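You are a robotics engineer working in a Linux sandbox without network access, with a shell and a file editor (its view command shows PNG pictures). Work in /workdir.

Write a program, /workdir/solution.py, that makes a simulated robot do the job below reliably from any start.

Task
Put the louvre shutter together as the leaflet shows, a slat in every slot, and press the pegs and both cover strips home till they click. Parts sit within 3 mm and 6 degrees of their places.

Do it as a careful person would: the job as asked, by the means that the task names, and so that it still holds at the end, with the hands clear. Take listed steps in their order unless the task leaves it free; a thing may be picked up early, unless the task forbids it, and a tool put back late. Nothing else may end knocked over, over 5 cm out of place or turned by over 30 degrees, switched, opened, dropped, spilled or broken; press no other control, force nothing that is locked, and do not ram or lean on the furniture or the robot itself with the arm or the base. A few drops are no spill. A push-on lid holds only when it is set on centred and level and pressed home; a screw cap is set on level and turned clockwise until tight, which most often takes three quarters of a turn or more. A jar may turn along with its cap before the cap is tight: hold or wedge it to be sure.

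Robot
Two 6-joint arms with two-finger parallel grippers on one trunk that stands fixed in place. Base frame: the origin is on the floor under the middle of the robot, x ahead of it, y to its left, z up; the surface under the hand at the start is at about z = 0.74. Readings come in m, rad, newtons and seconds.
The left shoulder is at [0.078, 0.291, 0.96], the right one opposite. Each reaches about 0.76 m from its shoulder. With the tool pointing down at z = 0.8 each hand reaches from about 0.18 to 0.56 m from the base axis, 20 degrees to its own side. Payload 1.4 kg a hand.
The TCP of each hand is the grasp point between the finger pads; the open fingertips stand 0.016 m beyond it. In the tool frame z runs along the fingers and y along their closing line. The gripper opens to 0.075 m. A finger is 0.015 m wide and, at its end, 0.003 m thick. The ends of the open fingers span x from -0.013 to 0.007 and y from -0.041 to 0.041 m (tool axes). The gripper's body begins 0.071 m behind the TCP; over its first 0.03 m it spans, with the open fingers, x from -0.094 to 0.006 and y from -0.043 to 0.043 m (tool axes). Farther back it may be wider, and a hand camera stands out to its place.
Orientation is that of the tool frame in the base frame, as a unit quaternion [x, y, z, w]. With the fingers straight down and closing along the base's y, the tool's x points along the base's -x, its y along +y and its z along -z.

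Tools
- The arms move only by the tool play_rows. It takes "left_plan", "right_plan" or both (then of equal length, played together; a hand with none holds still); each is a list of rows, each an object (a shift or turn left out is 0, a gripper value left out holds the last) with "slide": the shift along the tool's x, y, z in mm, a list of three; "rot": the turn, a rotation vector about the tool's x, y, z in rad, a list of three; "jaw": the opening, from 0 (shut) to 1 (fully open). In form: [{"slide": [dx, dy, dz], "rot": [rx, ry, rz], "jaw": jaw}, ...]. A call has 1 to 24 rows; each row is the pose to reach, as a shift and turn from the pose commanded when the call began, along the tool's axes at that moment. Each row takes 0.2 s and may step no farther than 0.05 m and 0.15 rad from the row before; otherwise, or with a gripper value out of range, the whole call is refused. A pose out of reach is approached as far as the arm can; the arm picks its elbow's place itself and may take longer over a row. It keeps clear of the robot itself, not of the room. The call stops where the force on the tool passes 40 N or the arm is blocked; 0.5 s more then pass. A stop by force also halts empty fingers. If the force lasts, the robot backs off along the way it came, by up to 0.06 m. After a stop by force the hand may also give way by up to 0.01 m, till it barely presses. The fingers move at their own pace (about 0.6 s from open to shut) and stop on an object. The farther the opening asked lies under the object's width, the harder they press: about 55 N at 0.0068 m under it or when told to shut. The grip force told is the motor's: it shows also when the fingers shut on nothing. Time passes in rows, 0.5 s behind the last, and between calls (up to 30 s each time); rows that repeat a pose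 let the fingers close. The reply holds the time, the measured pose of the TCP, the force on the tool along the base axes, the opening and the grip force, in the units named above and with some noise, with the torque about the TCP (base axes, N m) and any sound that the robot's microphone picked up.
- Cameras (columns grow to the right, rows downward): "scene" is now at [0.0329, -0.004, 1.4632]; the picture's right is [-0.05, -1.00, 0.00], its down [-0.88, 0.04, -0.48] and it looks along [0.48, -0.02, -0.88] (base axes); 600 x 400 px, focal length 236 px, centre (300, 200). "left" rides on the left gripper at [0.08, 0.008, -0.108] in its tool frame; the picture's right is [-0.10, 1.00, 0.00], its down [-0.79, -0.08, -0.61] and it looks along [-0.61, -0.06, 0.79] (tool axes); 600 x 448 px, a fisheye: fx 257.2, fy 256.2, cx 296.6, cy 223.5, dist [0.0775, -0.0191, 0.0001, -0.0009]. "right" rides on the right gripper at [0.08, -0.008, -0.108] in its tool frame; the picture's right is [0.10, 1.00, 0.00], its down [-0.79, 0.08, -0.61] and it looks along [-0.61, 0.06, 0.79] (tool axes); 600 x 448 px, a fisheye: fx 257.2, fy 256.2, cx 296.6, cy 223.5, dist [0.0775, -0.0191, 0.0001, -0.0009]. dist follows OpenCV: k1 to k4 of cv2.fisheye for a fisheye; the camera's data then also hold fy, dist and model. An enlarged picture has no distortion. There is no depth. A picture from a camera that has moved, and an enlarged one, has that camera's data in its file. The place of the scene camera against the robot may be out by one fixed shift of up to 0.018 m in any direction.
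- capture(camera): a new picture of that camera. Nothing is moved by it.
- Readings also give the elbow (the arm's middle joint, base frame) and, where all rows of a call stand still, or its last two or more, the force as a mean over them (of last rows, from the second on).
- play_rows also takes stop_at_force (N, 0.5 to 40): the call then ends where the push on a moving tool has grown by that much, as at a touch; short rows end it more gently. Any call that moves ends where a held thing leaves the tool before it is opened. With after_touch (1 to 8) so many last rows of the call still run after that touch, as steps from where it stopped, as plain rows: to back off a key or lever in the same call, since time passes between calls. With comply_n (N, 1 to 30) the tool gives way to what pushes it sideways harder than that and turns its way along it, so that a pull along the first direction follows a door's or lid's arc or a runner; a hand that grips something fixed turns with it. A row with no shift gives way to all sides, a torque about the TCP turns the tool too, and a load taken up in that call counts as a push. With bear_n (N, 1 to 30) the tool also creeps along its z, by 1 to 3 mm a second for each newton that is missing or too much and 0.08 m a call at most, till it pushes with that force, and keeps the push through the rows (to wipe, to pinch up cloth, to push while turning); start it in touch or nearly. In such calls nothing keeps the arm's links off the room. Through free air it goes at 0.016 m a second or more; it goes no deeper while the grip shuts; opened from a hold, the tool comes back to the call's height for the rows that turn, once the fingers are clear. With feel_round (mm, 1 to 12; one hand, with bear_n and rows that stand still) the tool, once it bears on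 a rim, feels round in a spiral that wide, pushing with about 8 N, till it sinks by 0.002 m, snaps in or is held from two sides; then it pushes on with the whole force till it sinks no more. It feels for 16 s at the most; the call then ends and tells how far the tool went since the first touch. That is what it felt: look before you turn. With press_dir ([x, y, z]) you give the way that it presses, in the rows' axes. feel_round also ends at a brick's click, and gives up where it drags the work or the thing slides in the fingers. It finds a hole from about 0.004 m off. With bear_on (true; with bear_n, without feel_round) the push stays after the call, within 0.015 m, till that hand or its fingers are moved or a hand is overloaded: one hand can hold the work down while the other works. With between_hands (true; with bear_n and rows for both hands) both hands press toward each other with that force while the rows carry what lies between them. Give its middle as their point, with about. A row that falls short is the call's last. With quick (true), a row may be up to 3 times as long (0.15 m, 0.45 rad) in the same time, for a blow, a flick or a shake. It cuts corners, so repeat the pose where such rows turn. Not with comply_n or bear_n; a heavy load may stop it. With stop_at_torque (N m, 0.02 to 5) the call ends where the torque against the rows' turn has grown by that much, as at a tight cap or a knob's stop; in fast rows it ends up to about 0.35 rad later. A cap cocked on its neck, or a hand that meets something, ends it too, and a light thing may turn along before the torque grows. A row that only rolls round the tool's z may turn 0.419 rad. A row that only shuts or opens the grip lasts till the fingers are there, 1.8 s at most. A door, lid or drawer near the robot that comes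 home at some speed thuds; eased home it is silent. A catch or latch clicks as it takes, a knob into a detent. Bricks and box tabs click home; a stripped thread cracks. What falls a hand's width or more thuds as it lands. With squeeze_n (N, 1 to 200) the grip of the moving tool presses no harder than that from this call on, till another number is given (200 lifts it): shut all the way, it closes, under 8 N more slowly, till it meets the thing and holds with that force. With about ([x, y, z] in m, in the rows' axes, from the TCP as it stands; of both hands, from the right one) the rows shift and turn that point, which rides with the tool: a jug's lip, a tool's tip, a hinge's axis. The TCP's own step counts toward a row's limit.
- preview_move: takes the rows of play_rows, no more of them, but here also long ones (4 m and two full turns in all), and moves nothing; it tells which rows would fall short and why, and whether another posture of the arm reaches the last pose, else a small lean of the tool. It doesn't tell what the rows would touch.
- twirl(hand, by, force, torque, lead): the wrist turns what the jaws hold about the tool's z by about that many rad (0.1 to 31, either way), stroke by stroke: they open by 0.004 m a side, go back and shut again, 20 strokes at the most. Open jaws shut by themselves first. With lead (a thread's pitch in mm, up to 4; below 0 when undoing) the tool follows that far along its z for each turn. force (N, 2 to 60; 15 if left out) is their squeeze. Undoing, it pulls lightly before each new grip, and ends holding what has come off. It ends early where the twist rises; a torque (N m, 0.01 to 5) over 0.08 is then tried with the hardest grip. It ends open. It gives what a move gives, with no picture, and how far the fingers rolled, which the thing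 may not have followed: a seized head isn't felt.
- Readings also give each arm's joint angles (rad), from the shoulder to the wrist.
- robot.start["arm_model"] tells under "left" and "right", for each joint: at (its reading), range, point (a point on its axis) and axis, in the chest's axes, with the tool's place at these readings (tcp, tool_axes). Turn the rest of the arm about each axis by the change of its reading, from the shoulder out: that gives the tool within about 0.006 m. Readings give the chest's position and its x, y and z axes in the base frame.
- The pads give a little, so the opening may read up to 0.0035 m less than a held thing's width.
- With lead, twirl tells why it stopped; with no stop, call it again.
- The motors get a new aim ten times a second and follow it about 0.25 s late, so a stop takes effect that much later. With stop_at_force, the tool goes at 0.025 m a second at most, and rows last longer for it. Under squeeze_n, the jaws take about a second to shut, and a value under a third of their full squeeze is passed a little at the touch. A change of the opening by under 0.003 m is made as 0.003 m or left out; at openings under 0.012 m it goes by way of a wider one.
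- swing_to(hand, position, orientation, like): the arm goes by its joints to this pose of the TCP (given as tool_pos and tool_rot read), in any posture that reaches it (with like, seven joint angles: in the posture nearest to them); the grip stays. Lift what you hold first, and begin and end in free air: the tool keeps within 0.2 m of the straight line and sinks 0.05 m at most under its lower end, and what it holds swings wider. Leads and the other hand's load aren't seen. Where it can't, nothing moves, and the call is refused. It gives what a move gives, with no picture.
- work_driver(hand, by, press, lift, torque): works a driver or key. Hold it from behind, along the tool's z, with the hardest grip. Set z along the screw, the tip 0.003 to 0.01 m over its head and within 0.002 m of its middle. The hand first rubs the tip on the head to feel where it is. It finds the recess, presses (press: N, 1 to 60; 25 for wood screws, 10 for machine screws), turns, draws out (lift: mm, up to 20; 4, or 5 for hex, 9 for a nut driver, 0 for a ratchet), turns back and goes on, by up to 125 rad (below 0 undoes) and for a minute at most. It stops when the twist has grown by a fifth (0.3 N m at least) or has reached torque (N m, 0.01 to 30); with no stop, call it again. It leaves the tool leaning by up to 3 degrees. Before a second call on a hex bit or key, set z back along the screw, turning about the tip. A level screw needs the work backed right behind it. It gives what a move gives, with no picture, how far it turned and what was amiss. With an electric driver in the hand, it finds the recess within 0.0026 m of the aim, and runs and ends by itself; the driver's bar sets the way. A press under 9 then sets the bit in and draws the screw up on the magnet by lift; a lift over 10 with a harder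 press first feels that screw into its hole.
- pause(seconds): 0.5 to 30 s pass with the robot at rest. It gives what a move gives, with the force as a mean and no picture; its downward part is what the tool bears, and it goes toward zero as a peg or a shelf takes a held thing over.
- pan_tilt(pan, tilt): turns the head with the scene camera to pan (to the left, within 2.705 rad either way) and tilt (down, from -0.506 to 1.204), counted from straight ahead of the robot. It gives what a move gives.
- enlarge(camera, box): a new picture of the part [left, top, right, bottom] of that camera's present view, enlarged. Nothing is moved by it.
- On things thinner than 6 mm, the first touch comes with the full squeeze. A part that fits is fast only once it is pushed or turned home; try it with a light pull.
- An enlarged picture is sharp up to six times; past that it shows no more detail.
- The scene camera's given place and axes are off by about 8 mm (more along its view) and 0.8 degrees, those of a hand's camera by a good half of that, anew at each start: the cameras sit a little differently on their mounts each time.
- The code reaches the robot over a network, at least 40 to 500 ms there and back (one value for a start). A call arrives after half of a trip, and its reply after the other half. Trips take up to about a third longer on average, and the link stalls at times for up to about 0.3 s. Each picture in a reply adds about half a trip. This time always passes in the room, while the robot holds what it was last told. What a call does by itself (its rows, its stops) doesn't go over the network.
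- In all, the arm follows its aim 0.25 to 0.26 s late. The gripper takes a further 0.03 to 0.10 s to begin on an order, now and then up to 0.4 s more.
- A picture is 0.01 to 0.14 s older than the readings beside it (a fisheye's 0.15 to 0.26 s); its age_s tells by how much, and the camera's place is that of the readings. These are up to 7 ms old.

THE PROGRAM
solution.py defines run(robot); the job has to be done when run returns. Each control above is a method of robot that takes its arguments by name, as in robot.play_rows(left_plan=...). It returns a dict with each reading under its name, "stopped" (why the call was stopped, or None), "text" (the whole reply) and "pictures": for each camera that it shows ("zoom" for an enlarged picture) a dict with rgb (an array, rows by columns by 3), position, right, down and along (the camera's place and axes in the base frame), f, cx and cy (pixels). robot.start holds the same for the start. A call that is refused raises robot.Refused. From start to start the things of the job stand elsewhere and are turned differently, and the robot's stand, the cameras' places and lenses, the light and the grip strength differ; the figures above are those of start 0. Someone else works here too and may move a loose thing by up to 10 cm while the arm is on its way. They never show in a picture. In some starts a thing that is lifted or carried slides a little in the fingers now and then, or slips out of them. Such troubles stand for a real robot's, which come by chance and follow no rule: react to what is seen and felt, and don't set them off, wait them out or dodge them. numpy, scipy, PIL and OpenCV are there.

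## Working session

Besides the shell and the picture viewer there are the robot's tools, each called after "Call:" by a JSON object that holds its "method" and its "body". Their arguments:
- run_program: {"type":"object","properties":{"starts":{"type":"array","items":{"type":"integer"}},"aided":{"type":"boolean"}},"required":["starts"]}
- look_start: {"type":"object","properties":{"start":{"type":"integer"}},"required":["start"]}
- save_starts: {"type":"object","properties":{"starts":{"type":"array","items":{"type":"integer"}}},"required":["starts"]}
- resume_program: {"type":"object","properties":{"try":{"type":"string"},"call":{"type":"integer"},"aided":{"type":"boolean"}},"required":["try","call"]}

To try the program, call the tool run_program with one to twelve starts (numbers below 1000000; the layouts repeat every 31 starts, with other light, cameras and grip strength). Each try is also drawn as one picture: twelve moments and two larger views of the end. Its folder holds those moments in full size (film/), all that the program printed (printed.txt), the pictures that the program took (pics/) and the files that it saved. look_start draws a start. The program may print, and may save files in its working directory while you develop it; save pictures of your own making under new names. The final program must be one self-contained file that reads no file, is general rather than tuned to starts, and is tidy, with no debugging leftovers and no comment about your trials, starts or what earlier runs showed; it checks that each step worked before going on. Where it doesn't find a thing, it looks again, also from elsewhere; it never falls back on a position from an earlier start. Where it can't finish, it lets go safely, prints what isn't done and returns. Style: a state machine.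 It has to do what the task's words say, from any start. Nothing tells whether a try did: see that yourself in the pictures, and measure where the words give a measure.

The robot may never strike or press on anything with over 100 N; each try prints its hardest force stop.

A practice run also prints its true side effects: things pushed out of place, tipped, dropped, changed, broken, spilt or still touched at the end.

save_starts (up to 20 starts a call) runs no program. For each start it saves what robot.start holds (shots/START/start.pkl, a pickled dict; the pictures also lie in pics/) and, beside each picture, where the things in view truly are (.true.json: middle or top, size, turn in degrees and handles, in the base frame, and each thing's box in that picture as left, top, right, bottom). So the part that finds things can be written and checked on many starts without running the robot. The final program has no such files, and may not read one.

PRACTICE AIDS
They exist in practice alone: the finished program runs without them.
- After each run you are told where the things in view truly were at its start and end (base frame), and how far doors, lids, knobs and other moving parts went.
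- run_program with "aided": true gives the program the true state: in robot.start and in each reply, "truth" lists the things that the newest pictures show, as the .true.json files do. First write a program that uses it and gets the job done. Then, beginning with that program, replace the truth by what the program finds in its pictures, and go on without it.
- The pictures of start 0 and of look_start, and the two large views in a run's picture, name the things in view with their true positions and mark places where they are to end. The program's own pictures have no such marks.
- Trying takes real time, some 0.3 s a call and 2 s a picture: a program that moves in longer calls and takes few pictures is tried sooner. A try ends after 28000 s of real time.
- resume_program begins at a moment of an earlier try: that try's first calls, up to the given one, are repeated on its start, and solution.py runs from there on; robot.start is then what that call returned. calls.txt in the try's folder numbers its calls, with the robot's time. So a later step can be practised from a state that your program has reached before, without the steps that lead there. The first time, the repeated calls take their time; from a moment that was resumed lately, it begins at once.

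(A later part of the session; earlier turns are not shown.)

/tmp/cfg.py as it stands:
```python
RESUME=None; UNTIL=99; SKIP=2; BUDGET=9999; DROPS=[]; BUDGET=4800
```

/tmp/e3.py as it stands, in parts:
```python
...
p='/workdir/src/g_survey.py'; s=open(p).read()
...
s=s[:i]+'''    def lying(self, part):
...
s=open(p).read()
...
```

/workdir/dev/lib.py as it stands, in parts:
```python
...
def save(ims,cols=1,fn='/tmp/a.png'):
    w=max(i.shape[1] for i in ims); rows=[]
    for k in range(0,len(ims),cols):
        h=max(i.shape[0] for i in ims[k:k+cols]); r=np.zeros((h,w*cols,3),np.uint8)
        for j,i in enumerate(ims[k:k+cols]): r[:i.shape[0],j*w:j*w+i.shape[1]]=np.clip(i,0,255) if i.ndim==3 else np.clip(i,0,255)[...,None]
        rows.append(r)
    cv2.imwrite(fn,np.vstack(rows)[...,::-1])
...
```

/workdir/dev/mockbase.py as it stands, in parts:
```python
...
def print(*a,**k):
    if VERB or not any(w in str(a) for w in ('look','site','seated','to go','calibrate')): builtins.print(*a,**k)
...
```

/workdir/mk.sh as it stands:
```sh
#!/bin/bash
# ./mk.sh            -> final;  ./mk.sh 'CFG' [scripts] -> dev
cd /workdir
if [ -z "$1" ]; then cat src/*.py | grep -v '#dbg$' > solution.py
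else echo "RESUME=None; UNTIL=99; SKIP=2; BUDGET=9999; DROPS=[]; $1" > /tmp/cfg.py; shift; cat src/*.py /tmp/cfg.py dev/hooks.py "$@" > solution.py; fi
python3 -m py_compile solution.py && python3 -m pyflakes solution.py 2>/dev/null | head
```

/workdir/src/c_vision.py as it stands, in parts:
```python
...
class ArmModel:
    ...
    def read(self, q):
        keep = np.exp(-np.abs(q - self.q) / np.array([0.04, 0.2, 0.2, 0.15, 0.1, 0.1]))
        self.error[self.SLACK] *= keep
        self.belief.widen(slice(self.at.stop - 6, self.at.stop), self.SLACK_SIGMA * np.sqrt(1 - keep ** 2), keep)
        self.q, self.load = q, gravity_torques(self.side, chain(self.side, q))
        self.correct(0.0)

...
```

```bash
cd /workdir && cat src/j_job.py; cat dev/mock.py; cat dev/sum.py; python3 dev/sum.py 039 | head -80
```

```text
# ---------------------------------------------------------------- the job

class Job:
    """The state machine: each state is a method that does its work and returns the next state."""
    MOST_SETBACKS = 7
    LOOKOUTS = [(x, y, BAR_Z + 0.05) for x in (0.55, 0.4) for y in (-0.35, 0.2, -0.08)]
    TAMPS = {'peg': [(0, PRESS)] * 5, 'slat': [(0, (1.5, 2.5, 4)), (0, (2, 4, 6)), (0, (3, 5, 7))],
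             'strip': [(0, PRESS[1:4]), (0, PRESS[1:]), (40 * MM, PRESS[1:]), (-40 * MM, PRESS[1:]), (0, PRESS[1:])]}

    def __init__(self, robot):
        self.cell = Cell(robot)
        self.kit, self.hands = self.cell.kit, self.cell.hands
        self.scene = self.planner = self.worker = self.site = self.seat = self.move = None
        self.setbacks, self.detours, self.returns, self.findings = (collections.Counter() for _ in range(4))
        self.lookouts, self.reviewed = [], False

    def run(self, state):
        while state:
            try:
                state = state()
            except Exception as trouble:
                print(f'Setback: {trouble}')
                print(traceback.format_exc()) if not isinstance(trouble, Setback) else None  #dbg
                self.setbacks[self.seat] += 1
                if self.setbacks[self.seat] > 1 and self.move and self.move.grasp and self.move.grasp.held is not None:
                    self.move.part.failures.append(self.move)
                spent = self.setbacks[self.seat] - self.MOST_SETBACKS
                state = self.recover if spent <= 0 else {1: self.give_up, 2: self.abandon}.get(spent, self.report)

    def clear_view(self):
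        """Takes the arms out of the scene camera's view, the left one straight back, as a wall stands beside it."""
        left, right = self.hands
        start, rest = forward(left.side, left.aim), forward(left.side, left.rest)
        left.play([inverse(left.side, between(start, rest, share)) for share in np.linspace(0.1, 1, 10)])
        right.play([right.rest])
        self.cell.call('pan_tilt', pan=-0.08, tilt=1.0)
        self.cell.call('pause', seconds=0.5)
        return self.survey

    def survey(self):
        self.scene = Survey(self.cell)
        places = [part.last for part in self.kit.missing() if part.last is not None]
        self.lookouts = self.LOOKOUTS + [(x + ahead, y, BAR_Z + 0.01) for x, y, _ in places for ahead in (0.06, -0.05, 0)]
        return self.chart

    def chart(self):
        """Maps the bench and, once there are bars to do it by, calibrates the hands."""
        self.planner = Planner(self.cell, self.scene.bench())
        self.worker = Worker(self.cell, self.planner)
        for hand in self.hands:
            if not hand.calibrated and not hand.held and sum(bar.known() for bar in self.kit.bars) > 1:
                self.worker.calibrate(hand)
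                self.worker.park(hand)
        return self.search if self.kit.missing() and self.lookouts else self.prepare

    def search(self):
        """Looks for what is missing from elsewhere, with a hand's camera."""
        move = self.planner.leniently(self.planner.lookout, self.lookouts.pop())
        if move:
            self.worker.park(self.cell.other(move.hand))
            self.worker.travel(move.hand, move.hand.arm.joints_for(move.target))
            Survey(self.cell, move.hand, self.scene)
        return self.chart

    def prepare(self):
        """Chooses the site. Work goes on without a small part that has gone missing, as far as it can."""
        missing = [part for part in self.kit.missing() if part.bulky or part.found]
        if missing:
            raise Setback('not found: ' + ', '.join(part.name for part in missing))
        if self.kit.seats[0].part:
            return self.choose
        plan = self.planner.leniently(self.planner.choose_site, margins=(6 * MM, 0, -4 * MM))
        if not plan:
            raise Setback('there is no room for the shutter')
        self.site, self.move = plan
        return self.begin if self.move else self.choose

    def choose(self):
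        """Turns to the next seat. The work is looked over before the strips cover it, and at the end."""
        kit, planner = self.kit, self.planner
        self.seat = seat = next((seat for seat in kit.seats if not seat.done), None)
        hand = next((hand for hand in self.hands if hand.held), None)
        if seat and seat.part:
            return self.inspect
        if seat in (kit.seats[-2], None) and not self.reviewed and not hand:
            return self.review
        if seat is None:
            return self.report
        site = kit.stiles[0].world() if kit.seats[0].part else self.site
        drift = twist(self.site, site)
        movable = self.returns[seat] < 2 and seat in kit.seats[:9] and any(
            part.known() and not part.seat for part in kit.suiting(seat))
        adrift = max(norm(drift[:3]), 0.12 * abs(drift[5])) * movable
        if hand:
            self.move = planner.leniently(planner.going_on, hand, kit.layout(hand.held), site, seat)
            return self.begin
        if adrift > (12 if seat is kit.seats[1] else 18) * MM:
            return self.bring_back
        plans = [planner.delivery] * (self.detours[seat] > 5) + [planner.next_move] * (self.detours[seat] < 12)
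        self.move = next(filter(None, (planner.leniently(plan, kit.layout(), site, seat) for plan in plans)), None)
        self.detours[seat] += bool(self.move and not self.move.seat)
        return self.begin if self.move or adrift < 4 * MM else self.bring_back

    def bring_back(self):
        """Brings a frame that has wandered back to its site: a lone stile is laid anew, and more than that is slid."""
        self.returns[self.seat] += 1
        if self.seat is self.kit.seats[1]:
            self.kit.seats[0].vacate()
            return self.choose
        self.move = self.planner.leniently(self.planner.dragging, self.site)
        return self.begin if self.move else self.choose

    def begin(self):
        if not self.move:
            raise Setback(f'no hand can bring a {self.seat.name} to its place')
        self.reviewed = False
        self.worker.park(self.cell.other(self.move.hand))
        if self.move.skill in ('lay', 'insert') and not self.move.hand.held:
            self.worker.fetch(self.move)
        return getattr(self, self.move.skill)

    def rake(self):
        self.worker.rake(self.move)
        return self.choose

    def draw(self):
        self.worker.draw(self.move)
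        return self.choose

    def drag(self):
        for joint in self.kit.frame_seats[1:] * (not all(seat.done for seat in self.kit.peg_seats)):
            joint.done, joint.mends = False, 0
        self.worker.drag(self.move)
        return self.choose

    def square(self):
        self.worker.square(self.move)
        return self.choose

    def lay(self):
        move = self.move
        self.worker.lay(move.hand, move.target)
        if move.seat:
            move.seat.fill(move.part)
        return self.choose

    def insert(self):
        Fitting(self.worker, self.move).run()
        return self.choose

    def inspect(self):
        """Judges how a part sits: it is done, or a joint has to be mended, or it has to be pressed home."""
        seat, part = self.seat, self.seat.part
        gap, skew = self.kit.to_go(seat, part), self.kit.skew(seat, part)
        print('   inspect', part.name, mm(gap), mm(skew), seat.snaps, seat.presses, seat.mends)  #dbg
        if part in self.kit.bars:
            seat.done = seat.mends > 1 or (gap < 2.2 * MM and skew < 0.015)
            return self.choose if seat.done else self.mend(seat)
        seat.done = gap < 2.5 * MM and not seat.presses if part.name == 'slat' else seat.snaps > 0
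        if seat.done:
            return self.choose
        if part.name == 'peg' and gap > STUCK['peg'] and seat.mends <= seat.presses:
            return self.mend(self.kit.frame_seats[-1])
        return self.press_home()

    def mend(self, joint):
        """Plans to take a bar where it sits and push it home once more."""
        self.seat.mends += 1
        self.move = self.planner.leniently(self.planner.transfer, joint.part, self.kit.layout(),
                                           self.kit.seat_pose(joint), joint)
        return self.begin if self.move else self.choose

    def press_home(self):
        tamps = self.TAMPS[self.seat.name]
        x, _ = tamps[min(self.seat.presses, len(tamps) - 1)]
        self.move = self.planner.leniently(self.planner.tamping, self.seat.part, x)
        return self.begin

    def tamp(self):
        """A part that stays far out has missed its seat, and one that the fingers do not meet is not there."""
        seat, tamps = self.seat, self.TAMPS[self.seat.name]
        proud = self.worker.tamp(self.move, tamps[min(seat.presses, len(tamps) - 1)][1])
        seat.presses += 1
        there = proud > SUNK
        home = proud < 2.5 * MM if seat.name == 'slat' else proud < 1.3 * MM and seat.presses >= len(tamps)
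        seat.done = (home and there) or seat.snaps > 0
        if seat.done or (there and seat.presses < len(tamps) and (proud < STUCK[seat.name] or seat.name == 'peg')):
            return self.choose
        if seat.name == 'strip' and proud > STUCK['strip'] and self.findings[seat] < 3:
            self.findings[seat] += 1
            seat.part.stray()
            seat.vacate()
            return self.choose
        self.kit.lose(seat.part)
        raise Setback(f'the {seat.name} does not go home')

    def review(self):
        """Looks the shutter over with the hands away; a frame that is askew and slats that stand out are seen to."""
        kit = self.kit
        for hand in self.hands:
            self.worker.park(hand)
        kit.shove()
        for seat in (seat for seat in kit.slat_seats if seat.part):
            seat.part.doubt(np.array([0, 0, 2, 0, 20, 0]) * MM)
        SEEN.clear()  #dbg
        seen = self.cell.see_all(self.cell.frame_view(), [seat.part for seat in kit.seats if seat.part])
        print(NCALL[0], 'REVIEW', *SEEN, 'racking', mm(kit.racking()), 'to go', *(mm(kit.to_go(p.seat, p)) for p in seen))  #dbg
        self.worker.check_frame(seen)
        if abs(kit.racking()) > 1.7 * MM and self.findings['askew'] < 5:
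            self.findings['askew'] += 1
            self.move = self.planner.leniently(self.planner.squaring)
            if self.move:
                return self.begin
        for seat in (seat for seat in kit.slat_seats if seat.part and self.findings[seat] < 2):
            if seen[seat.part] is False or kit.to_go(seat, seat.part) > 2.5 * MM:
                seat.done, seat.presses = False, 1
                self.findings[seat] += 1
        self.reviewed = True
        return self.choose

    def free_hands(self, lay_all):
        """What has entered its seat is left there; a held bar, or on request any held part, is laid back."""
        for hand in self.hands:
            if hand.held and hand.held.seat:
                hand.relax()
        for hand in sorted(self.hands, key=lambda hand: bool(hand.held)):
            part = hand.held
            if part and part.seat:
                proud = self.kit.to_go(part.seat, part)
                self.worker.release(hand, part.seat.host, part.world(), SHOVED)
                self.kit.settle(part.seat, proud)
            elif part and not hand.holds():
                hand.held = None
                self.kit.lose(part)
                on_drop(self, hand, part)  #dbg
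            self.worker.withdraw(hand)
        for hand in sorted(self.hands, key=lambda hand: bool(hand.held)):
            if hand.held and (hand.held.bulky or lay_all):
                self.worker.lay(hand, self.planner.laying_back(hand))
            self.worker.park(hand)

    def recover(self):
        if self.worker:
            self.free_hands(lay_all=False)
        return self.survey

    def give_up(self):
        if self.worker:
            self.free_hands(lay_all=True)
        return self.report

    def abandon(self):
        for hand in self.hands:
            if hand.held:
                self.worker.set_down(hand)
        return self.report

    def report(self):
        left = collections.Counter(seat.name for seat in self.kit.seats if not seat.done)
        if left:
            print('Not done: ' + ', '.join(f'{count} x {name}' for name, count in left.items()))
        else:
            print('The shutter is together.' if self.reviewed else 'Not done: the last check of the shutter')


def run(robot):
    job = Job(robot)
    job.run(job.clear_view)
exec(open('/workdir/dev/lib.py').read())
VERB='-v' in sys.argv
def say(h,*tag):
    if VERB: print(NCALL[0],h.name[0],*tag)
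def mm(v): return np.round(np.asarray(v)*1e3,1)
import builtins
def print(*a,**k):
    if VERB or not any(w in str(a) for w in ('look','site','seated','to go','calibrate')): builtins.print(*a,**k)
class Fake:
    class Refused(Exception): pass
    def __init__(s,c): s.c=c; s.T={h.name:forward(h.side,h.aim) for h in c.hands}; s.w={h.name:h.width for h in c.hands}; s.t=0; s.near=1
    def reply(s):
        r=dict(text='',stopped=None,time=s.t)
        for h in s.c.hands:
            q=inverse(h.side,s.T[h.name]); r[h.name+'_joint angles']=np.insert(q,2,0); r[h.name+'_tool_pos']=s.T[h.name][:3,3]; r[h.name+'_grip_width']=s.w[h.name]; r[h.name+'_force']=np.zeros(3)
        return r
    def play_rows(s,**a):
        NCALL[0]+=1
        for h in s.c.hands:
            rows=a.get(h.name+'_plan')
            if rows:
                assert len(rows)<=24; o=s.T[h.name]; s.t+=.2*len(rows)+.8
                for r in rows:
                    T=o@from_twist(np.r_[np.array(r['slide'])*MM,r['rot']]); d=twist(s.T[h.name],T); assert norm(d[:3])<.05 and norm(d[3:])<.15,d
                    s.T[h.name]=T; q=inverse(h.side,T)
                    if leeway(q)<0: print('LIMIT',h.name,q)
                    if 'jaw' in r:
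                        s.w[h.name]=r['jaw']*OPENING
                        if r['jaw']==0 and GRASPING: s.w[h.name]=2*J.move.part.shape.half[np.abs(J.move.grasp.held[:3,1]).argmax()]
        return s.reply()
    def pause(s,**a): return s.reply()
    def pan_tilt(s,**a): return s.reply()
Cell.hand_view=lambda s,h,p=None:types.SimpleNamespace(camera=h.camera)
Cell.see=lambda s,v,b,least=0,widely=True:True
Cell.frame_view=lambda s:None
Cell.scene_view=lambda s,p=None:types.SimpleNamespace(camera=None)
Cell.fit=lambda s,v,b:types.SimpleNamespace(score=1.0,count=100)
GRASPING=[]
_grasp=Worker.grasp
def grasp(s,m):
    _grip=Hand.grip
    def grip(h,o):
        GRASPING.append(1); r=_grip(h,o); GRASPING.clear(); return r
    Hand.grip=grip
    try: _grasp(s,m)
    finally: Hand.grip=_grip
Worker.grasp=grasp
_tamp=Worker.tamp
def tamp(s,move,*a):
    r=_tamp(s,move,*a); move.seat.snaps+=move.seat.name!='slat'; return 0.0
Worker.tamp=tamp
Hand.FRICTION=np.zeros(6)
Hand.FLEX=Hand.BACKLASH=np.zeros(6)
_drive=Hand.drive
def drive(s,goals,force=0*EZ,**how):
    give=s.give(force); give*=s.MOST_YIELD/max(np.abs(give).max(),s.MOST_YIELD); q=goals[-1]+give
    if leeway(q)<0: print('PUSH LIMIT',s.name,force.round(1),q)
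    return _drive(s,goals,-s.weight()*EZ,**how)
Hand.drive=drive
for s in [int(a) for a in sys.argv[1:] if a.isdigit()]:
    c0=pickle.load(open(f'/tmp/surv{s}.pkl','rb')); st=pickle.load(open(f'/workdir/shots/{s}/start.pkl','rb'))
    J=Job(types.SimpleNamespace(start=st)); c=J.cell
    for a,b in zip(J.kit.parts,c0.kit.parts): a.T,a.found=b.T,b.found
    for h in c.hands: h.aim=h.motors=h.rest.copy(); h.arm.read(h.rest.copy()); h.calibrated=True
    c.robot=Fake(c); J.planner=Planner(c,c0.bench); J.worker=Worker(c,J.planner); print('== start',s)
    state=J.prepare; STRAYED=set()
    try:
        while state:
            if state==J.review and '-r' in sys.argv and not J.findings['askew']: J.kit.stiles[1].T=J.kit.stiles[1].T@shift(0.003)
            if state==J.square: J.kit.stiles[1].T=J.kit.stiles[1].T@shift(-0.003*0.9)
            if state==J.choose and '-d' in sys.argv:
                n=sum(x.done for x in J.kit.seats)
                if n in (1,3,6) and -n not in STRAYED and not J.kit.seats[n].part: STRAYED.add(-n); J.kit.stiles[0].T=shift(0.02,0.012)@J.kit.stiles[0].T@turn(z=0.05); print('SHOVED')
            if state==J.choose and '-s' in sys.argv:
                n=sum(x.done for x in J.kit.seats)
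                if n in (5,7,10,16,17) and n not in STRAYED and not J.kit.seats[n].part:
                    STRAYED.add(n); seat=J.kit.seats[n]; p=[p for p in J.kit.suiting(seat) if not p.seat][-1]
                    T=J.kit.stiles[0].world()@shift(0.02,0,0.016+min(p.shape.half))@turn(z=n*1.1 if p.name=='peg' else .2)@LYING.get(p.name,np.eye(4))
                    J.kit.lose(p); J.lookouts=[T[:3,3]]; J.scene=types.SimpleNamespace(bench=lambda:c0.bench)
                    def Survey(cell,hand,w): p.place(None,T,np.zeros(6)); cell.kit.recover(p,seat); print('RECOVERED',p.name)
                    state=J.chart
            state=state()
            if state==J.begin and J.move: m=J.move; print(f'seat {J.kit.seats.index(J.seat or J.kit.seats[0])} t={c.robot.t:.0f} n={NCALL[0]}',m.skill,m.hand.name,m.part.name,bool(m.seat),round(m.cost,1))
    except Setback as e: print('SETBACK',e)
import sys,re,glob
for d in sorted(glob.glob(f'/workdir/runs/{sys.argv[1]}_*'),key=lambda s:int(s.split('start')[1])):
    print('##',d.split('/')[-1]); cur=None; out=[]
    for l in open(d+'/out.txt'):
        m=re.match(r'=== (\d+) t=([\d.]+) wall=\S+ seat (\d+) (\w)\w+ (\w+) (\S+)',l)
        if m: out.append(f'{m[1]}:s{m[3]}{m[4]}'+('' if m[6] in('insert','lay') else f'({m[6]})'))
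        elif ' ready ' in l: out[-1]+='.'
        elif 'SOUND' in l: out[-1]+='*' if 'snap' in l else '~'
        elif 'REVIEW' in l: out.append('R'+l.split('racking')[1].split()[0])
        elif 'MARGIN' in l: out.append('M'+l.split()[1])
        elif l.startswith('Setback'): out.append('!['+l[9:].strip().replace('the ','')+']')
        elif l.startswith(('DROP','SKIPPED','Traceback','END','RESCUE')) or 'SHORT' in l: out.append('<'+l.strip()[:70]+'>')
        elif 'STOP' in l: out.append('<STOP '+l.split('hand):')[-1][:28]+'>')
    print(' '.join(out))
## 039_start31
18:s0r 35:s1l. 72:s2r <[87] SHORT ["rm can: row 6 (row 6: the arm would meet the robot's body>. 108:s3r.. 149:s4r.* <[170] SHORT ["arm can: row 3 (row 3: the arm would meet the robot's bo> 174:s5r..... 208:s5l(mend) 237:s5l(tamp)* 248:s6r..* 273:s7r..* 302:s8l. 322:s9l... 345:s9l(tamp) 353:s10l..... 400:s10l(tamp) 408:s11l. 429:s11l(tamp) 437:s12l.... 484:s12l(tamp) 492:s13l. 515:s13l(tamp) 523:s14l. 544:s14l(tamp) 552:s15l. 572:s15l(tamp) 580:s16l..... 630:s16l(tamp) R2.2 641:s17l(square) R1.7 657:s17l... 679:s17r(tamp)* 689:s18l... 731:s18r(tamp)* R1.6 <END [1, 1, 1, 1, 1, 1, 1, 1, 1, 1, 1, 1, 1, 1, 1, 1, 1, 1, 1]>
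## 039_start38
18:s0r 33:s1l. 69:s2r. 104:s3r.. 156:s4r..* 183:s5r...* 212:s6r..* 238:s7r....* 267:s8l.. 290:s9l..... 330:s10l...... 365:s11l... 388:s12l. 407:s13l........... ![slat does not enter its seat] 493:s13l.... 533:s14l. 552:s15l.. 573:s16l...... 630:s16l(tamp) R0.6 641:s17l. 658:s17r(tamp)* 668:s18l.... 693:s18r(tamp)* R0.3 <END [1, 1, 1, 1, 1, 1, 1, 1, 1, 1, 1, 1, 1, 1, 1, 1, 1, 1, 1]>
## 039_start44
18:s0r(rake) 27:s0r(lay!) ![rail is not where it was expected] 34:s0r 51:s1l... 92:s2r. 128:s3r.... 168:s4r.....* 206:s5r...* 233:s6r....* 262:s7r.* 284:s8l(draw) 297:s8l.. 319:s9l. 338:s10l(draw) 350:s10l.. 382:s10r(tamp) 392:s11l.. 422:s12l. 443:s13l. 462:s14l................. ![slat does not enter its seat] 568:s14l.... 588:s14l(tamp) 596:s15l. 615:s16l. 637:s16l(tamp) 647:s16l(tamp) 657:s16l(tamp) ![slat does not go home] 680:s16r........ ![slat is not seen in its seat] 759:s16l(tamp) R-0.9 769:s8r(tamp) R-0.9 781:s17l........... ![strip does not enter its seat] 890:s17l................. ![strip does not enter its seat] <END [1, 1, 1, 1, 1, 1, 1, 1, 1, 1, 1, 1, 1, 1, 1, 1, 1, 0, 0]>
## 039_start45
18:s0r(lay!) 34:s0r 51:s1l.. 92:s2r... 133:s3r(lay!) 149:s3l.. 231:s4r.* 255:s5r....* 285:s6r...* 314:s7r..* 339:s8l(draw) 352:s8l. 373:s9l. 394:s10l(draw) 405:s10l. 429:s11l...... 484:s11l(tamp) 492:s12l........ 539:s12l(tamp) 548:s13l.......... 599:s13l(tamp) 607:s14l. 628:s15l... 653:s15l(tamp) 661:s16l.. 686:s16l(tamp) R0.9 697:s17l.. 717:s17r(tamp)* 727:s18l...... 772:s18r(tamp) ![strip does not go home] 796:s18l ![strip is not where it was expected] 811:s18l ![fingers do not get round strip] 837:s18l ![strip is not where it was expected] 852:s18l ![strip is not where it was expected] 867:s18l ![strip is not where it was expected] 882:s18l ![strip is not where it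 was expected] 897:s18l ![strip is not where it was expected] <END [1, 1, 1, 1, 1, 1, 1, 1, 1, 1, 1, 1, 1, 1, 1, 1, 1, 1, 0]>
## 039_start50
18:s0r ![stile is not where it was expected] 25:s0r 41:s1l. 76:s2r. 111:s3r. 160:s4r.* 184:s5r......* 218:s6r....* 247:s7r..* 272:s8l. 293:s8r(tamp) 302:s9l. 323:s10l.. 344:s11l...... 393:s11l(tamp) 401:s12l. 425:s12l(tamp) 433:s13l.. 455:s13l(tamp) 463:s14l... 493:s15l. 514:s15l(tamp) 522:s16l. 540:s16l(tamp) R0.6 550:s17l.. 570:s17r(tamp)* 581:s18l... 606:s18r(tamp)* R0.6 <END [1, 1, 1, 1, 1, 1, 1, 1, 1, 1, 1, 1, 1, 1, 1, 1, 1, 1, 1]>
## 039_start52
18:s0l 33:s1l.. 71:s2r. 106:s3r(lay!) 122:s3l.. 204:s4r..* 231:s5r.* 255:s6r..* 278:s7r.* 301:s8l(draw) 314:s8l... 339:s9l. 359:s10l.. 383:s11l(draw) 395:s11l............ 474:s12l.... 511:s13l....... 580:s14l. 600:s15l..... 649:s16l. 670:s16l(tamp) R3.0 682:s17r(square) R0.0 699:s17l.... 724:s17r(tamp)* 734:s18l.. 755:s18r(tamp)* <STOP  the arm was blocked (hand o> R0.4 <END [1, 1, 1, 1, 1, 1, 1, 1, 1, 1, 1, 1, 1, 1, 1, 1, 1, 1, 1]>
## 039_start53
M0.0 18:s0r 34:s1r.. 67:s2r. 101:s3r.. 146:s4r.* 171:s5r.* 197:s6r.* 219:s7r.* 240:s8l. 262:s8r(tamp) 272:s9l.. 298:s9r(tamp) 308:s10l.... 336:s11l... 363:s11l(tamp) 371:s12l..... 423:s13l.. 446:s14l. 467:s15l. 487:s16l.... 526:s16l(tamp) R3.5 536:s17r(square) R-2.4 555:s17r(square) R-0.8 571:s17l.. 591:s17r(tamp)* 601:s18l............ 675:s18r(tamp) ![strip does not go home] M-8.0 ![no hand can bring a strip to its place] 712:s18r.................. ![strip does not enter its seat] 839:s18r............. ![strip does not enter its seat] <END [1, 1, 1, 1, 1, 1, 1, 1, 1, 1, 1, 1, 1, 1, 1, 1, 1, 1, 0]>
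## 039_start54
23:s0r(lay!) 39:s0r 55:s1l. 92:s2r. 128:s3r(lay!) 144:s3l. 218:s4r....* 247:s5r..* 272:s6r...* 299:s7r.* 326:s8l(draw) 339:s8l.... 366:s8r(tamp) 378:s9l............. ![slat does not enter its seat] 477:s9l.. 491:s10l(draw) 502:s10l. 523:s11l.. 546:s12l. 567:s12l(tamp) 575:s13l. 596:s13l(tamp) 605:s14l.... 647:s14l(tamp) 655:s15l... 691:s16l.. 719:s16l(tamp) R1.1 729:s17l.... 752:s17r(tamp)* 762:s18l........ 814:s18r(tamp)* R1.2 <END [1, 1, 1, 1, 1, 1, 1, 1, 1, 1, 1, 1, 1, 1, 1, 1, 1, 1, 1]>
## 039_start55
18:s0r(lay!) ![rail is not where it was expected] 24:s0r 40:s1l. 76:s2r. 111:s3r <STOP  the held thing left the too> ![right hand was stopped on its way] <DROP stile [ 470.2 -228.6  872. ]> ![not found: stile] ![not found: stile] 201:s3r ![stile is not where it was expected] ![not found: stile] ![not found: stile] 285:s3r ![stile is not where it was expected] ![not found: stile] <END [1, 1, 1, 0, 0, 0, 0, 0, 0, 0, 0, 0, 0, 0, 0, 0, 0, 0, 0]>
## 039_start57
18:s0l ![stile is not where it was expected] 25:s0r 41:s1l.. 82:s2r.. 120:s3r <STOP  the held thing left the too> ![right hand was stopped on its way] <DROP stile [ 598.  -185.6  808.3]> 136:s3r.. 177:s4r......* 215:s5l...* 245:s6r.....* 280:s7r.* 305:s8l(draw) 317:s8l..... 358:s9l......... 420:s10l........ 480:s11l(draw) 491:s11l.. 513:s11l(tamp) 521:s12l.. 542:s13l........... ![slat does not enter its seat] 628:s13l.... 646:s13l(tamp) 654:s14l.... 692:s15l... 715:s15l(tamp) 723:s16l..... 762:s16l(tamp) R2.3 773:s17r(square) R-1.2 792:s17l... 814:s17l(tamp)* 823:s18l.... 849:s18r(tamp)* R-1.1 <END [1, 1, 1, 1, 1, 1, 1, 1, 1, 1, 1, 1, 1, 1, 1, 1, 1, 1, 1]>
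## 039_start58
18:s0r(lay!) 34:s0r ![stile is not where it was expected] 43:s0r(rake) 52:s0r 68:s1r. 98:s2r. 132:s3r(lay!) 148:s3l.. 188:s4r....* 216:s5r....* 247:s6r..* 272:s7r..* <STOP  the arm was blocked; the co> 300:s8l(draw) 313:s8l. 335:s9l. 357:s9r(tamp) 367:s10l.. 399:s11l(draw) 410:s11l.... 460:s11l(tamp) 468:s12l.. 490:s12l(tamp) 498:s13l... 523:s13l(tamp) 531:s14l..... 581:s14l(tamp) 589:s15l... 615:s15l(tamp) 623:s16l.. 645:s16l(tamp) R0.3 655:s17l. 674:s17r(tamp)* 684:s18l. 703:s18r(tamp)* R0.3 <END [1, 1, 1, 1, 1, 1, 1, 1, 1, 1, 1, 1, 1, 1, 1, 1, 1, 1, 1]>
## 039_start59
18:s0r(lay!) 34:s0r 50:s1l. 90:s2r. 127:s3r........ 187:s4r.* 211:s5r.* 236:s6r..* 262:s7r.* <STOP  the arm was blocked; the co> 286:s8l....... 337:s8r(tamp) 347:s9l....... 397:s9l(tamp) 405:s10l.. 432:s10l(tamp) 440:s11l.. 461:s12l.. 482:s12l(tamp) 490:s13l.. 511:s14l. 530:s15l.... 563:s15l(tamp) 572:s16l. 590:s16l(tamp) R0.5 600:s17l.. 619:s17r(tamp)* 629:s18l.. 649:s18r(tamp)* R0.4 <END [1, 1, 1, 1, 1, 1, 1, 1, 1, 1, 1, 1, 1, 1, 1, 1, 1, 1, 1]>
```

```bash
cd /workdir && for r in 033 034 035 036 037 038 039; do for d in runs/${r}_*; do f=$d/out.txt; [ -f $f ] || continue; n=$(grep -c '^DROP' $f); fo=$(grep -c 'FORCED' $f); e=$(grep '^END' $f | tr -d ' ,' ); echo "$(basename $d) drops=$n forced=$fo $(grep '^DROP' $f | tr '\n' ';' | tr -s ' ') $e"; done; done | grep -v 'drops=0' ; ls runs | wc -l; ls runs/039_start55; cat dev/lib.py
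```

```text
033_start10 drops=1 forced=0 DROP rail [ 364.2 -226.2 868.6]; END[1100000000000000000]
034_start13 drops=1 forced=0 DROP slat [393.6 71.9 829.6]; END[1111111111111111111]
034_start16 drops=1 forced=0 DROP strip [544.3 340. 789.1]; END[1111111111111111111]
034_start17 drops=1 forced=0 DROP rail [407.1 18.1 809.3]; END[1111111111111111111]
034_start6 drops=1 forced=0 DROP strip [401.9 406.8 787.4]; END[1111111111111111111]
035_start13 drops=1 forced=0 DROP rail [ 399.3 -374.5 800.7]; END[1111111111111111111]
035_start4 drops=4 forced=0 DROP stile [ 491.9 -255.4 860.7];DROP rail [ 548.6 -325.3 783.3];DROP rail [ 541.3 -325.3 811.6];DROP rail [ 542.8 -325.4 810.5]; END[1000000000000000000]
036_start1 drops=1 forced=1 DROP slat [428.8 32.2 862.9]; END[1111111111111111000]
036_start11 drops=1 forced=1 DROP peg [ 479. -201.4 897.6]; END[1111111000000000000]
036_start18 drops=2 forced=1 DROP rail [454.4 87. 784.8];DROP stile [ 421. -286.5 851.1]; END[1110000000000000000]
036_start2 drops=1 forced=0 DROP rail [ 373.9 -270.8 844.1]; END[1100000000000000000]
036_start5 drops=2 forced=2 DROP rail [ 510.5 -192.7 801.1];DROP slat [465. 213.9 852.5]; END[1111111111111110000]
038_start19 drops=1 forced=1 DROP peg [ 300.5 -264.5 804.1]; END[1111111000000000000]
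038_start21 drops=1 forced=1 DROP strip [587.6 120.9 862.8]; END[1100111111111111110]
038_start23 drops=3 forced=1 DROP slat [383.8 116.7 838.5];DROP slat [418.1 131.5 771. ];DROP strip [579.8 86.9 778.2]; END[1111111111111111100]
038_start25 drops=1 forced=1 DROP strip [623.9 168.3 841.7]; END[1111111111111111111]
038_start27 drops=1 forced=1 DROP slat [395.4 93.2 833.5]; END[1111111111111111000]
038_start28 drops=2 forced=1 DROP strip [520. 15.9 823.3];DROP strip [544.6 47.7 777.7]; END[1111111111111111110]
039_start55 drops=1 forced=0 DROP stile [ 470.2 -228.6 872. ]; END[1110000000000000000]
039_start57 drops=1 forced=0 DROP stile [ 598. -185.6 808.3]; END[1111111111111111111]
142
calls.pkl
calls.txt
film
film.png
logs.pkl
out.txt
pics
printed.txt
solution.py
state_111.pkl
state_18.pkl
state_201.pkl
state_24.pkl
state_285.pkl
state_40.pkl
state_76.pkl
survey_121.pkl
survey_152.pkl
survey_183.pkl
survey_205.pkl
survey_21.pkl
survey_236.pkl
survey_267.pkl
survey_289.pkl
import glob,pickle,sys,time,json
for _f in sorted(glob.glob('/workdir/src/*.py')): exec(compile(open(_f).read(),_f,'exec'))
SEEN=[]; NCALL=[0]
np.set_printoptions(precision=4,suppress=True,linewidth=170)
def save(ims,cols=1,fn='/tmp/a.png'):
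    w=max(i.shape[1] for i in ims); rows=[]
    for k in range(0,len(ims),cols):
        h=max(i.shape[0] for i in ims[k:k+cols]); r=np.zeros((h,w*cols,3),np.uint8)
        for j,i in enumerate(ims[k:k+cols]): r[:i.shape[0],j*w:j*w+i.shape[1]]=np.clip(i,0,255) if i.ndim==3 else np.clip(i,0,255)[...,None]
        rows.append(r)
    cv2.imwrite(fn,np.vstack(rows)[...,::-1])
def log_of(s): return pickle.load(open(f'/workdir/runs/{"011" if s<10 else "012"}_start{s}/log.pkl','rb'))
def draw_fit(im,f,sc=1,col=(0,255,0)):
    if len(f.edges)<1: return im
    px,n,J=f.project(f.offset); w,s=f.measure(px,n,3)
    for u,a,b in zip(px,w,s): cv2.circle(im,tuple(np.round((u+.5)*sc-.5).astype(int).tolist()),1 if sc>1 else 0,col if b>0 and abs(a)<1 else (255,0,0),-1)
    return im
def rectify(v,T,ax,lim,res,at=0):
    a=np.arange(lim[0],lim[1],res); b=np.arange(lim[2],lim[3],res)[::-1]
    X=np.full((len(b),len(a),3),float(at)); X[...,ax[0]]=a[None]; X[...,ax[1]]=b[:,None]
    u=v.project(apply(T,X)); im=cv2.remap(v.rgb,u[...,0].astype(np.float32),u[...,1].astype(np.float32),cv2.INTER_CUBIC)
    return np.clip(im,0,255).astype(np.uint8),a,b
def grid(im,a,b,step=.005):
    im=im.copy()
    for x in np.arange(np.ceil(a.min()/step),a.max()/step):
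        i=int(np.argmin(abs(a-x*step))); im[::4,i]=(0,255,255) if x%2==0 else (0,120,255)
        if x%2==0: cv2.putText(im,f'{x*step*1000:.0f}',(i+1,10),0,.35,(255,255,255))
    for y in np.arange(np.ceil(b.min()/step),b.max()/step):
        i=int(np.argmin(abs(b-y*step))); im[i,::4]=(0,255,255) if y%2==0 else (0,120,255)
        if y%2==0: cv2.putText(im,f'{y*step*1000:.0f}',(1,i-1),0,.35,(255,255,255))
    return im
import types
def load_state(fn):
    m=types.ModuleType('<run_path>'); m.__dict__.update(globals()); sys.modules['<run_path>']=m
    j=pickle.load(open(fn,'rb'))[0]
    if not hasattr(j.cell,'group'): j.cell.group=Body(j.cell.belief,np.eye(4),np.zeros(6),None,Shape(np.zeros(3)))
    if not hasattr(j,'returns'): j.returns=collections.Counter()
    for p in j.kit.parts: p.failures=getattr(p,'failures',[])
    for h in j.cell.hands: h.misses=getattr(h,'misses',0)
    return j
def log_at(run):
    import os
    if os.path.exists(f'/workdir/runs/{run}/log.pkl'): return {l['n']:l for l in pickle.load(open(f'/workdir/runs/{run}/log.pkl','rb'))}
    f=open(f'/workdir/runs/{run}/logs.pkl','rb'); o={}
    while True:
        try: l=pickle.load(f); o[l['n']]=l
        except EOFError: return o
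COLS=[(255,0,0),(0,160,0),(0,0,255),(220,140,0),(160,0,200),(0,170,170),(0,0,0)]
def scatter(series,xl,yl,title='',size=300,line=False):
    im=np.full((size,size,3),255,np.uint8)
    def P(x,y): return int((x-xl[0])/(xl[1]-xl[0])*size),int(size-(y-yl[0])/(yl[1]-yl[0])*size)
    cv2.line(im,P(xl[0],0),P(xl[1],0),(200,200,200)); cv2.line(im,P(0,yl[0]),P(0,yl[1]),(200,200,200)); cv2.rectangle(im,(0,0),(size-1,size-1),(0,0,0))
    for c,(x,y) in zip(itertools.cycle(COLS),series):
        for a,b in zip(x,y):
            if np.isfinite(a+b): cv2.circle(im,P(a,b),2,c,-1)
    cv2.putText(im,f'{title} x{xl} y{yl}',(3,12),0,.38,(0,0,0)); return im
```

```bash
cd /workdir && ./mk.sh 'BUDGET=4800' && time python3 dev/mock.py 3 | tail -8; cat runs/039_start55/printed.txt | tail -40; df -h /tmp | tail -1
```

```text
seat 17 t=731 n=355 insert left strip True 1.3
route [-0.015 -0.002 -0.001 -0.035 -0.077] 5 -0.001
   inspect strip 2.1 0.0 0 0 0
seat 17 t=755 n=366 tamp left strip True 0.4
seat 18 t=770 n=374 insert left strip True 1.4
   inspect strip 2.1 0.0 0 0 0
seat 18 t=794 n=385 tamp left strip True 0.5
The shutter is together.
/dev/vda        252G   47G   35G  58% /
real	0m42.776s
user	0m36.817s
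sys	0m6.026s
```

```bash
cd /workdir && python3 - <<'E'
from PIL import Image
import glob
ims=[]
for r in ['033_start10','035_start4','036_start18','036_start2','039_start55']:
    fs=sorted(glob.glob(f'runs/{r}/film/*')); print(r,[f.split('/')[-1] for f in fs][-4:])
    t=open(f'runs/{r}/printed.txt').read(); print(t[-300:])
    ps=sorted(glob.glob(f'runs/{r}/pics/*.png')); print(len(ps), ps[-3:])
E
for r in 033_start10 035_start4 036_start18 036_start2; do echo "## $r"; grep -n -E 'DROP|Setback|===|STOP|SOUND|SURVEY' runs/$r/out.txt | cut -c1-170 | tail -22; done
```

```text
033_start10 ['08_213s.png', '09_249s.png', '10_270s.png', '11_282s.png']

63 ['runs/033_start10/pics/158_scene.png', 'runs/033_start10/pics/159_zoom.png', 'runs/033_start10/pics/160_zoom.png']
035_start4 ['08_1078s.png', '09_1441s.png', '10_1715s.png', '11_2037s.png']

337 ['runs/035_start4/pics/991_right.png', 'runs/035_start4/pics/993_right.png', 'runs/035_start4/pics/995_right.png']
036_start18 ['08_708s.png', '09_893s.png', '10_994s.png', '11_1114s.png']

129 ['runs/036_start18/pics/341_right.png', 'runs/036_start18/pics/345_left.png', 'runs/036_start18/pics/348_right.png']
036_start2 ['08_345s.png', '09_404s.png', '10_430s.png', '11_480s.png']

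84 ['runs/036_start2/pics/186_zoom.png', 'runs/036_start2/pics/187_zoom.png', 'runs/036_start2/pics/189_right.png']
039_start55 ['08_793s.png', '09_1046s.png', '10_1150s.png', '11_1317s.png']

140 ['runs/039_start55/pics/358_right.png', 'runs/039_start55/pics/363_left.png', 'runs/039_start55/pics/366_right.png']
## 033_start10
8:=== 18 t=77.1 wall=177 seat 0 right rail False 3.9 roll 0.0 held [-20.   0.   8.] pitch -0.0
15:=== 33 t=103.5 wall=217 seat 0 right stile True 2.2 roll 0.0 held [-60.   0.   8.] pitch -0.48
22:=== 48 t=128.3 wall=255 seat 1 left rail True 2.6 roll 0.0 held [-40.   0.   8.] pitch -0.48
26:[57] STOP stopped in row 4 (left hand): the held thing left the tool; the commanded pose is now the measured one
27:Setback: the left hand was stopped on its way
28:DROP rail [ 364.2 -226.2  868.6]
30:=== 63 t=154.8 wall=293 seat 1 left rail True 2.2 roll 0.0 held [-40.   0.   8.] pitch -0.48
56:Setback: no hand can bring a rail to its place
57:Setback: no hand can bring a rail to its place
58:=== 111 t=230.2 wall=456 seat 2 right rail True 4.6 roll 0.38 held [-40.    0.   15.2] pitch -0.48
63:Setback: the rail is not between the fingers
64:Setback: no hand can bring a rail to its place
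65:Setback: no hand can bring a rail to its place
66:Setback: no hand can bring a rail to its place
67:Setback: no hand can bring a rail to its place
## 035_start4
469:[852] STOP stopped in row 3 (right hand): the held thing left the tool; the commanded pose is now the measured one
470:Setback: the right hand was stopped on its way
471:DROP rail [ 542.8 -325.4  810.5]
472:=== 856 t=1545.0 wall=2586 seat 1 right rail lay! 3.1 roll 0.0 taken [-40.   0.   8.] lean [0.25 0.  ]
479:=== 871 t=1578.4 wall=2620 seat 1 right rail lay! 3.2 roll 0.0 taken [-40.   0.   8.] lean [0.25 0.  ]
486:=== 886 t=1603.2 wall=2677 seat 1 right rail lay! 3.2 roll 0.0 taken [-40.   0.   8.] lean [0.25 0.  ]
493:=== 901 t=1628.5 wall=2736 seat 1 right rail lay! 3.2 roll 0.0 taken [-40.   0.   8.] lean [0.25 0.  ]
500:=== 916 t=1653.9 wall=2785 seat 1 right rail lay! 3.2 roll 0.0 taken [-40.   0.   8.] lean [0.25 0.  ]
507:=== 931 t=1679.5 wall=2836 seat 1 right rail lay! 3.2 roll 0.0 taken [-40.   0.   8.] lean [0.25 0.  ]
514:=== 946 t=1705.2 wall=2874 seat 1 right rail lay! 3.2 roll 0.0 taken [-40.   0.   8.] lean [0.25 0.  ]
521:=== 961 t=1730.8 wall=2908 seat 1 right rail lay! 3.2 roll 0.0 taken [-40.   0.   8.] lean [0.25 0.  ]
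528:=== 976 t=1756.1 wall=2945 seat 1 right rail lay! 3.2 roll 0.0 taken [-40.   0.   8.] lean [0.25 0.  ]
535:=== 991 t=1781.7 wall=2985 seat 1 right rail lay! 3.2 roll 0.0 taken [-40.   0.   8.] lean [0.25 0.  ]
542:=== 1006 t=1807.2 wall=3022 seat 1 right rail lay! 3.2 roll 0.0 taken [-40.   0.   8.] lean [0.25 0.  ]
549:=== 1021 t=1832.7 wall=3062 seat 1 right rail lay! 3.2 roll 0.0 taken [-40.   0.   8.] lean [0.25 0.  ]
556:=== 1036 t=1858.1 wall=3090 seat 1 right rail lay! 3.2 roll 0.0 taken [-40.   0.   8.] lean [0.25 0.  ]
563:=== 1051 t=1883.6 wall=3116 seat 1 right rail lay! 3.2 roll 0.0 taken [-40.   0.   8.] lean [0.25 0.  ]
570:=== 1066 t=1908.8 wall=3144 seat 1 right rail lay! 3.2 roll 0.0 taken [-40.   0.   8.] lean [0.25 0.  ]
577:=== 1081 t=1934.7 wall=3173 seat 1 right rail lay! 3.2 roll 0.0 taken [-40.   0.   8.] lean [0.25 0.  ]
584:=== 1096 t=1960.1 wall=3204 seat 1 right rail lay! 3.2 roll 0.0 taken [-40.   0.   8.] lean [0.25 0.  ]
591:=== 1111 t=1985.9 wall=3245 seat 1 right rail lay! 3.2 roll 0.0 taken [-40.   0.   8.] lean [0.25 0.  ]
598:=== 1126 t=2011.1 wall=3292 seat 1 right rail lay! 3.2 roll 0.0 taken [-40.   0.   8.] lean [0.25 0.  ]
## 036_start18
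46:44 SURVEY 10 s; missing [] wider0.94>0.94 stile:0.94/460/1.1 stile:0.92/463/0.1 rail:0.76/249/0.3 peg holder:0.84/188/0.2 slat:0.98/125/0.5 slat:0.69/176/0.5 slat:0.74
47:=== 48 t=148.9 wall=472 seat 1 left rail insert 2.0 roll 0.0 taken [40. -0.  8.] lean [-0.25  0.  ]
76:=== 89 t=223.7 wall=614 seat 2 right rail insert 3.5 roll 0.0 taken [40. -0.  8.] lean [-0.48  0.  ]
105:=== 130 t=298.3 wall=785 seat 3 right stile lay! 3.9 roll 0.0 taken [-30.   0.   8.] lean [0. 0.]
109:139 FORCED DROP stile [ 420.  -286.9  848.1]
110:[141] SOUND thud, thud
111:Setback: forced drop
112:DROP stile [ 421.  -286.5  851.1]
113:142 SURVEY 30 s; missing ['stile'] wider0.92>0.93 stile:0.94/419/0.7 rail:0.95/181/0.5 rail:0.93/191/0.2 peg holder:0.86/188/0.9 slat:0.97/125/0.3 slat:0.70/176/0.3 s
126:Setback: not found: stile
127:167 SURVEY 27 s; missing ['stile'] wider0.93>0.94 stile:0.94/419/0.1 rail:0.96/181/0.3 rail:0.93/191/0.1 peg holder:0.85/188/0.3 slat:0.70/176/0.2 slat:0.71/176/0.2 s
140:Setback: not found: stile
141:190 SURVEY 29 s; missing ['stile'] wider0.93>0.94 stile:0.94/419/0.2 rail:0.95/181/0.3 rail:0.93/191/0.2 peg holder:0.87/188/0.3 slat:0.70/176/0.3 slat:0.71/176/0.2 s
154:Setback: not found: stile
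155:213 SURVEY 30 s; missing ['stile'] wider0.94>0.94 stile:0.95/419/0.1 rail:0.96/181/0.3 rail:0.93/191/0.1 peg holder:0.86/188/0.2 slat:0.70/176/0.3 slat:0.71/176/0.1 s
168:Setback: not found: stile
169:236 SURVEY 35 s; missing ['stile'] wider0.93>0.94 stile:0.94/419/0.1 rail:0.96/181/0.3 rail:0.93/191/0.1 peg holder:0.86/188/0.2 slat:0.70/176/0.3 slat:0.71/176/0.1 s
182:Setback: not found: stile
183:259 SURVEY 33 s; missing ['stile'] wider0.93>0.94 stile:0.94/419/0.1 rail:0.96/181/0.3 rail:0.93/191/0.1 peg holder:0.88/188/0.3 slat:0.70/176/0.3 slat:0.71/176/0.1 s
196:Setback: not found: stile
197:282 SURVEY 30 s; missing ['stile'] wider0.94>0.94 stile:0.95/418/0.1 rail:0.96/181/0.3 rail:0.93/191/0.1 peg holder:0.87/188/0.2 slat:0.70/176/0.3 slat:0.71/176/0.1 s
210:Setback: not found: stile
## 036_start2
15:[26] STOP stopped in row 9 (right hand): the held thing left the tool; the commanded pose is now the measured one
16:Setback: the right hand was stopped on its way
17:DROP rail [ 373.9 -270.8  844.1]
18:27 SURVEY 9 s; missing ['rail'] stile:0.92/451/0.1 stile:0.90/463/0.7 rail:0.92/263/0.3 peg holder:0.96/188/0.5 slat:0.89/176/0.2 slat:0.89/176/0.3 slat:0.86/176/0.2 s
106:=== 32 t=105.2 wall=574 seat 0 left stile lay 2.5 roll 0.0 taken [30.  0.  8.] lean [-0.64  0.  ]
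114:=== 48 t=165.5 wall=656 seat 1 left rail insert 1.7 roll 0.0 taken [20. -0.  8.] lean [-0.25  0.  ]
138:Setback: no hand can bring a rail to its place
139:84 SURVEY 13 s; missing ['rail'] wider0.95>0.96 stile:0.97/442/1.4 rail:0.94/184/0.3 stile:0.90/463/0.1 wider0.06>0.20 rail:0.06/189/3.3 peg holder:0.95/188/0.0 slat:
149:Setback: no hand can bring a rail to its place
150:101 SURVEY 11 s; missing ['rail'] wider0.96>0.96 stile:0.97/442/0.2 rail:0.94/184/0.1 stile:0.90/463/0.1 wider0.16>0.26 rail:0.16/47/11.0 peg holder:0.96/188/0.1 slat
159:=== 116 t=334.2 wall=980 seat 2 left rail lay! 3.7 roll 0.0 taken [20. -0.  8.] lean [-0.25  0.  ]
161:Setback: the rail is not where it was expected
162:121 SURVEY 11 s; missing ['rail'] wider0.96>0.96 stile:0.97/442/0.2 rail:0.94/184/0.1 stile:0.91/463/0.1 peg holder:0.96/188/0.1 slat:0.89/176/0.0 slat:0.90/176/0.1 s
166:Setback: no hand can bring a rail to its place
167:129 SURVEY 12 s; missing ['rail'] wider0.96>0.96 stile:0.97/442/0.1 rail:0.94/184/0.1 stile:0.91/463/0.0 wider0.06>0.21 rail:0.06/189/3.6 peg holder:0.95/188/0.0 slat
171:Setback: no hand can bring a rail to its place
172:137 SURVEY 13 s; missing ['rail'] wider0.96>0.96 stile:0.97/442/0.1 rail:0.94/184/0.1 stile:0.91/463/0.1 wider0.05>0.19 rail:0.05/189/3.5 peg holder:0.95/188/0.0 slat
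176:Setback: no hand can bring a rail to its place
177:145 SURVEY 13 s; missing ['rail'] wider0.96>0.96 stile:0.97/442/0.1 rail:0.94/184/0.1 stile:0.91/463/0.2 wider0.06>0.22 rail:0.06/189/3.9 peg holder:0.97/188/0.1 slat
181:Setback: no hand can bring a rail to its place
182:153 SURVEY 13 s; missing ['rail'] wider0.96>0.96 stile:0.97/442/0.1 rail:0.94/184/0.1 stile:0.91/463/0.1 wider0.06>0.21 rail:0.06/189/3.7 peg holder:0.96/188/0.1 slat
186:Setback: no hand can bring a rail to its place
```

```bash
cd /workdir && python3 - <<'E'
from PIL import Image
import glob
ims=[]
for r,n in [('033_start10',159),('036_start18',143),('036_start2',28),('039_start55',122)]:
    ps=sorted(glob.glob(f'runs/{r}/pics/*.png'),key=lambda s:int(s.split('/')[-1].split('_')[0]))
    ps=[p for p in ps if int(p.split('/')[-1].split('_')[0])>=n and 'zoom' in p][:2]; print(ps)
    ims+= [Image.open(p).convert('RGB').resize((600,400)) for p in ps]
W=Image.new('RGB',(1200,1600))
for k,i in enumerate(ims): W.paste(i,((k%2)*600,(k//2)*400))
W.save('/tmp/a.png')
E
```

```text
['runs/033_start10/pics/159_zoom.png', 'runs/033_start10/pics/160_zoom.png']
['runs/036_start18/pics/171_zoom.png', 'runs/036_start18/pics/172_zoom.png']
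['runs/036_start2/pics/039_zoom.png', 'runs/036_start2/pics/040_zoom.png']
['runs/039_start55/pics/146_zoom.png', 'runs/039_start55/pics/147_zoom.png']
```

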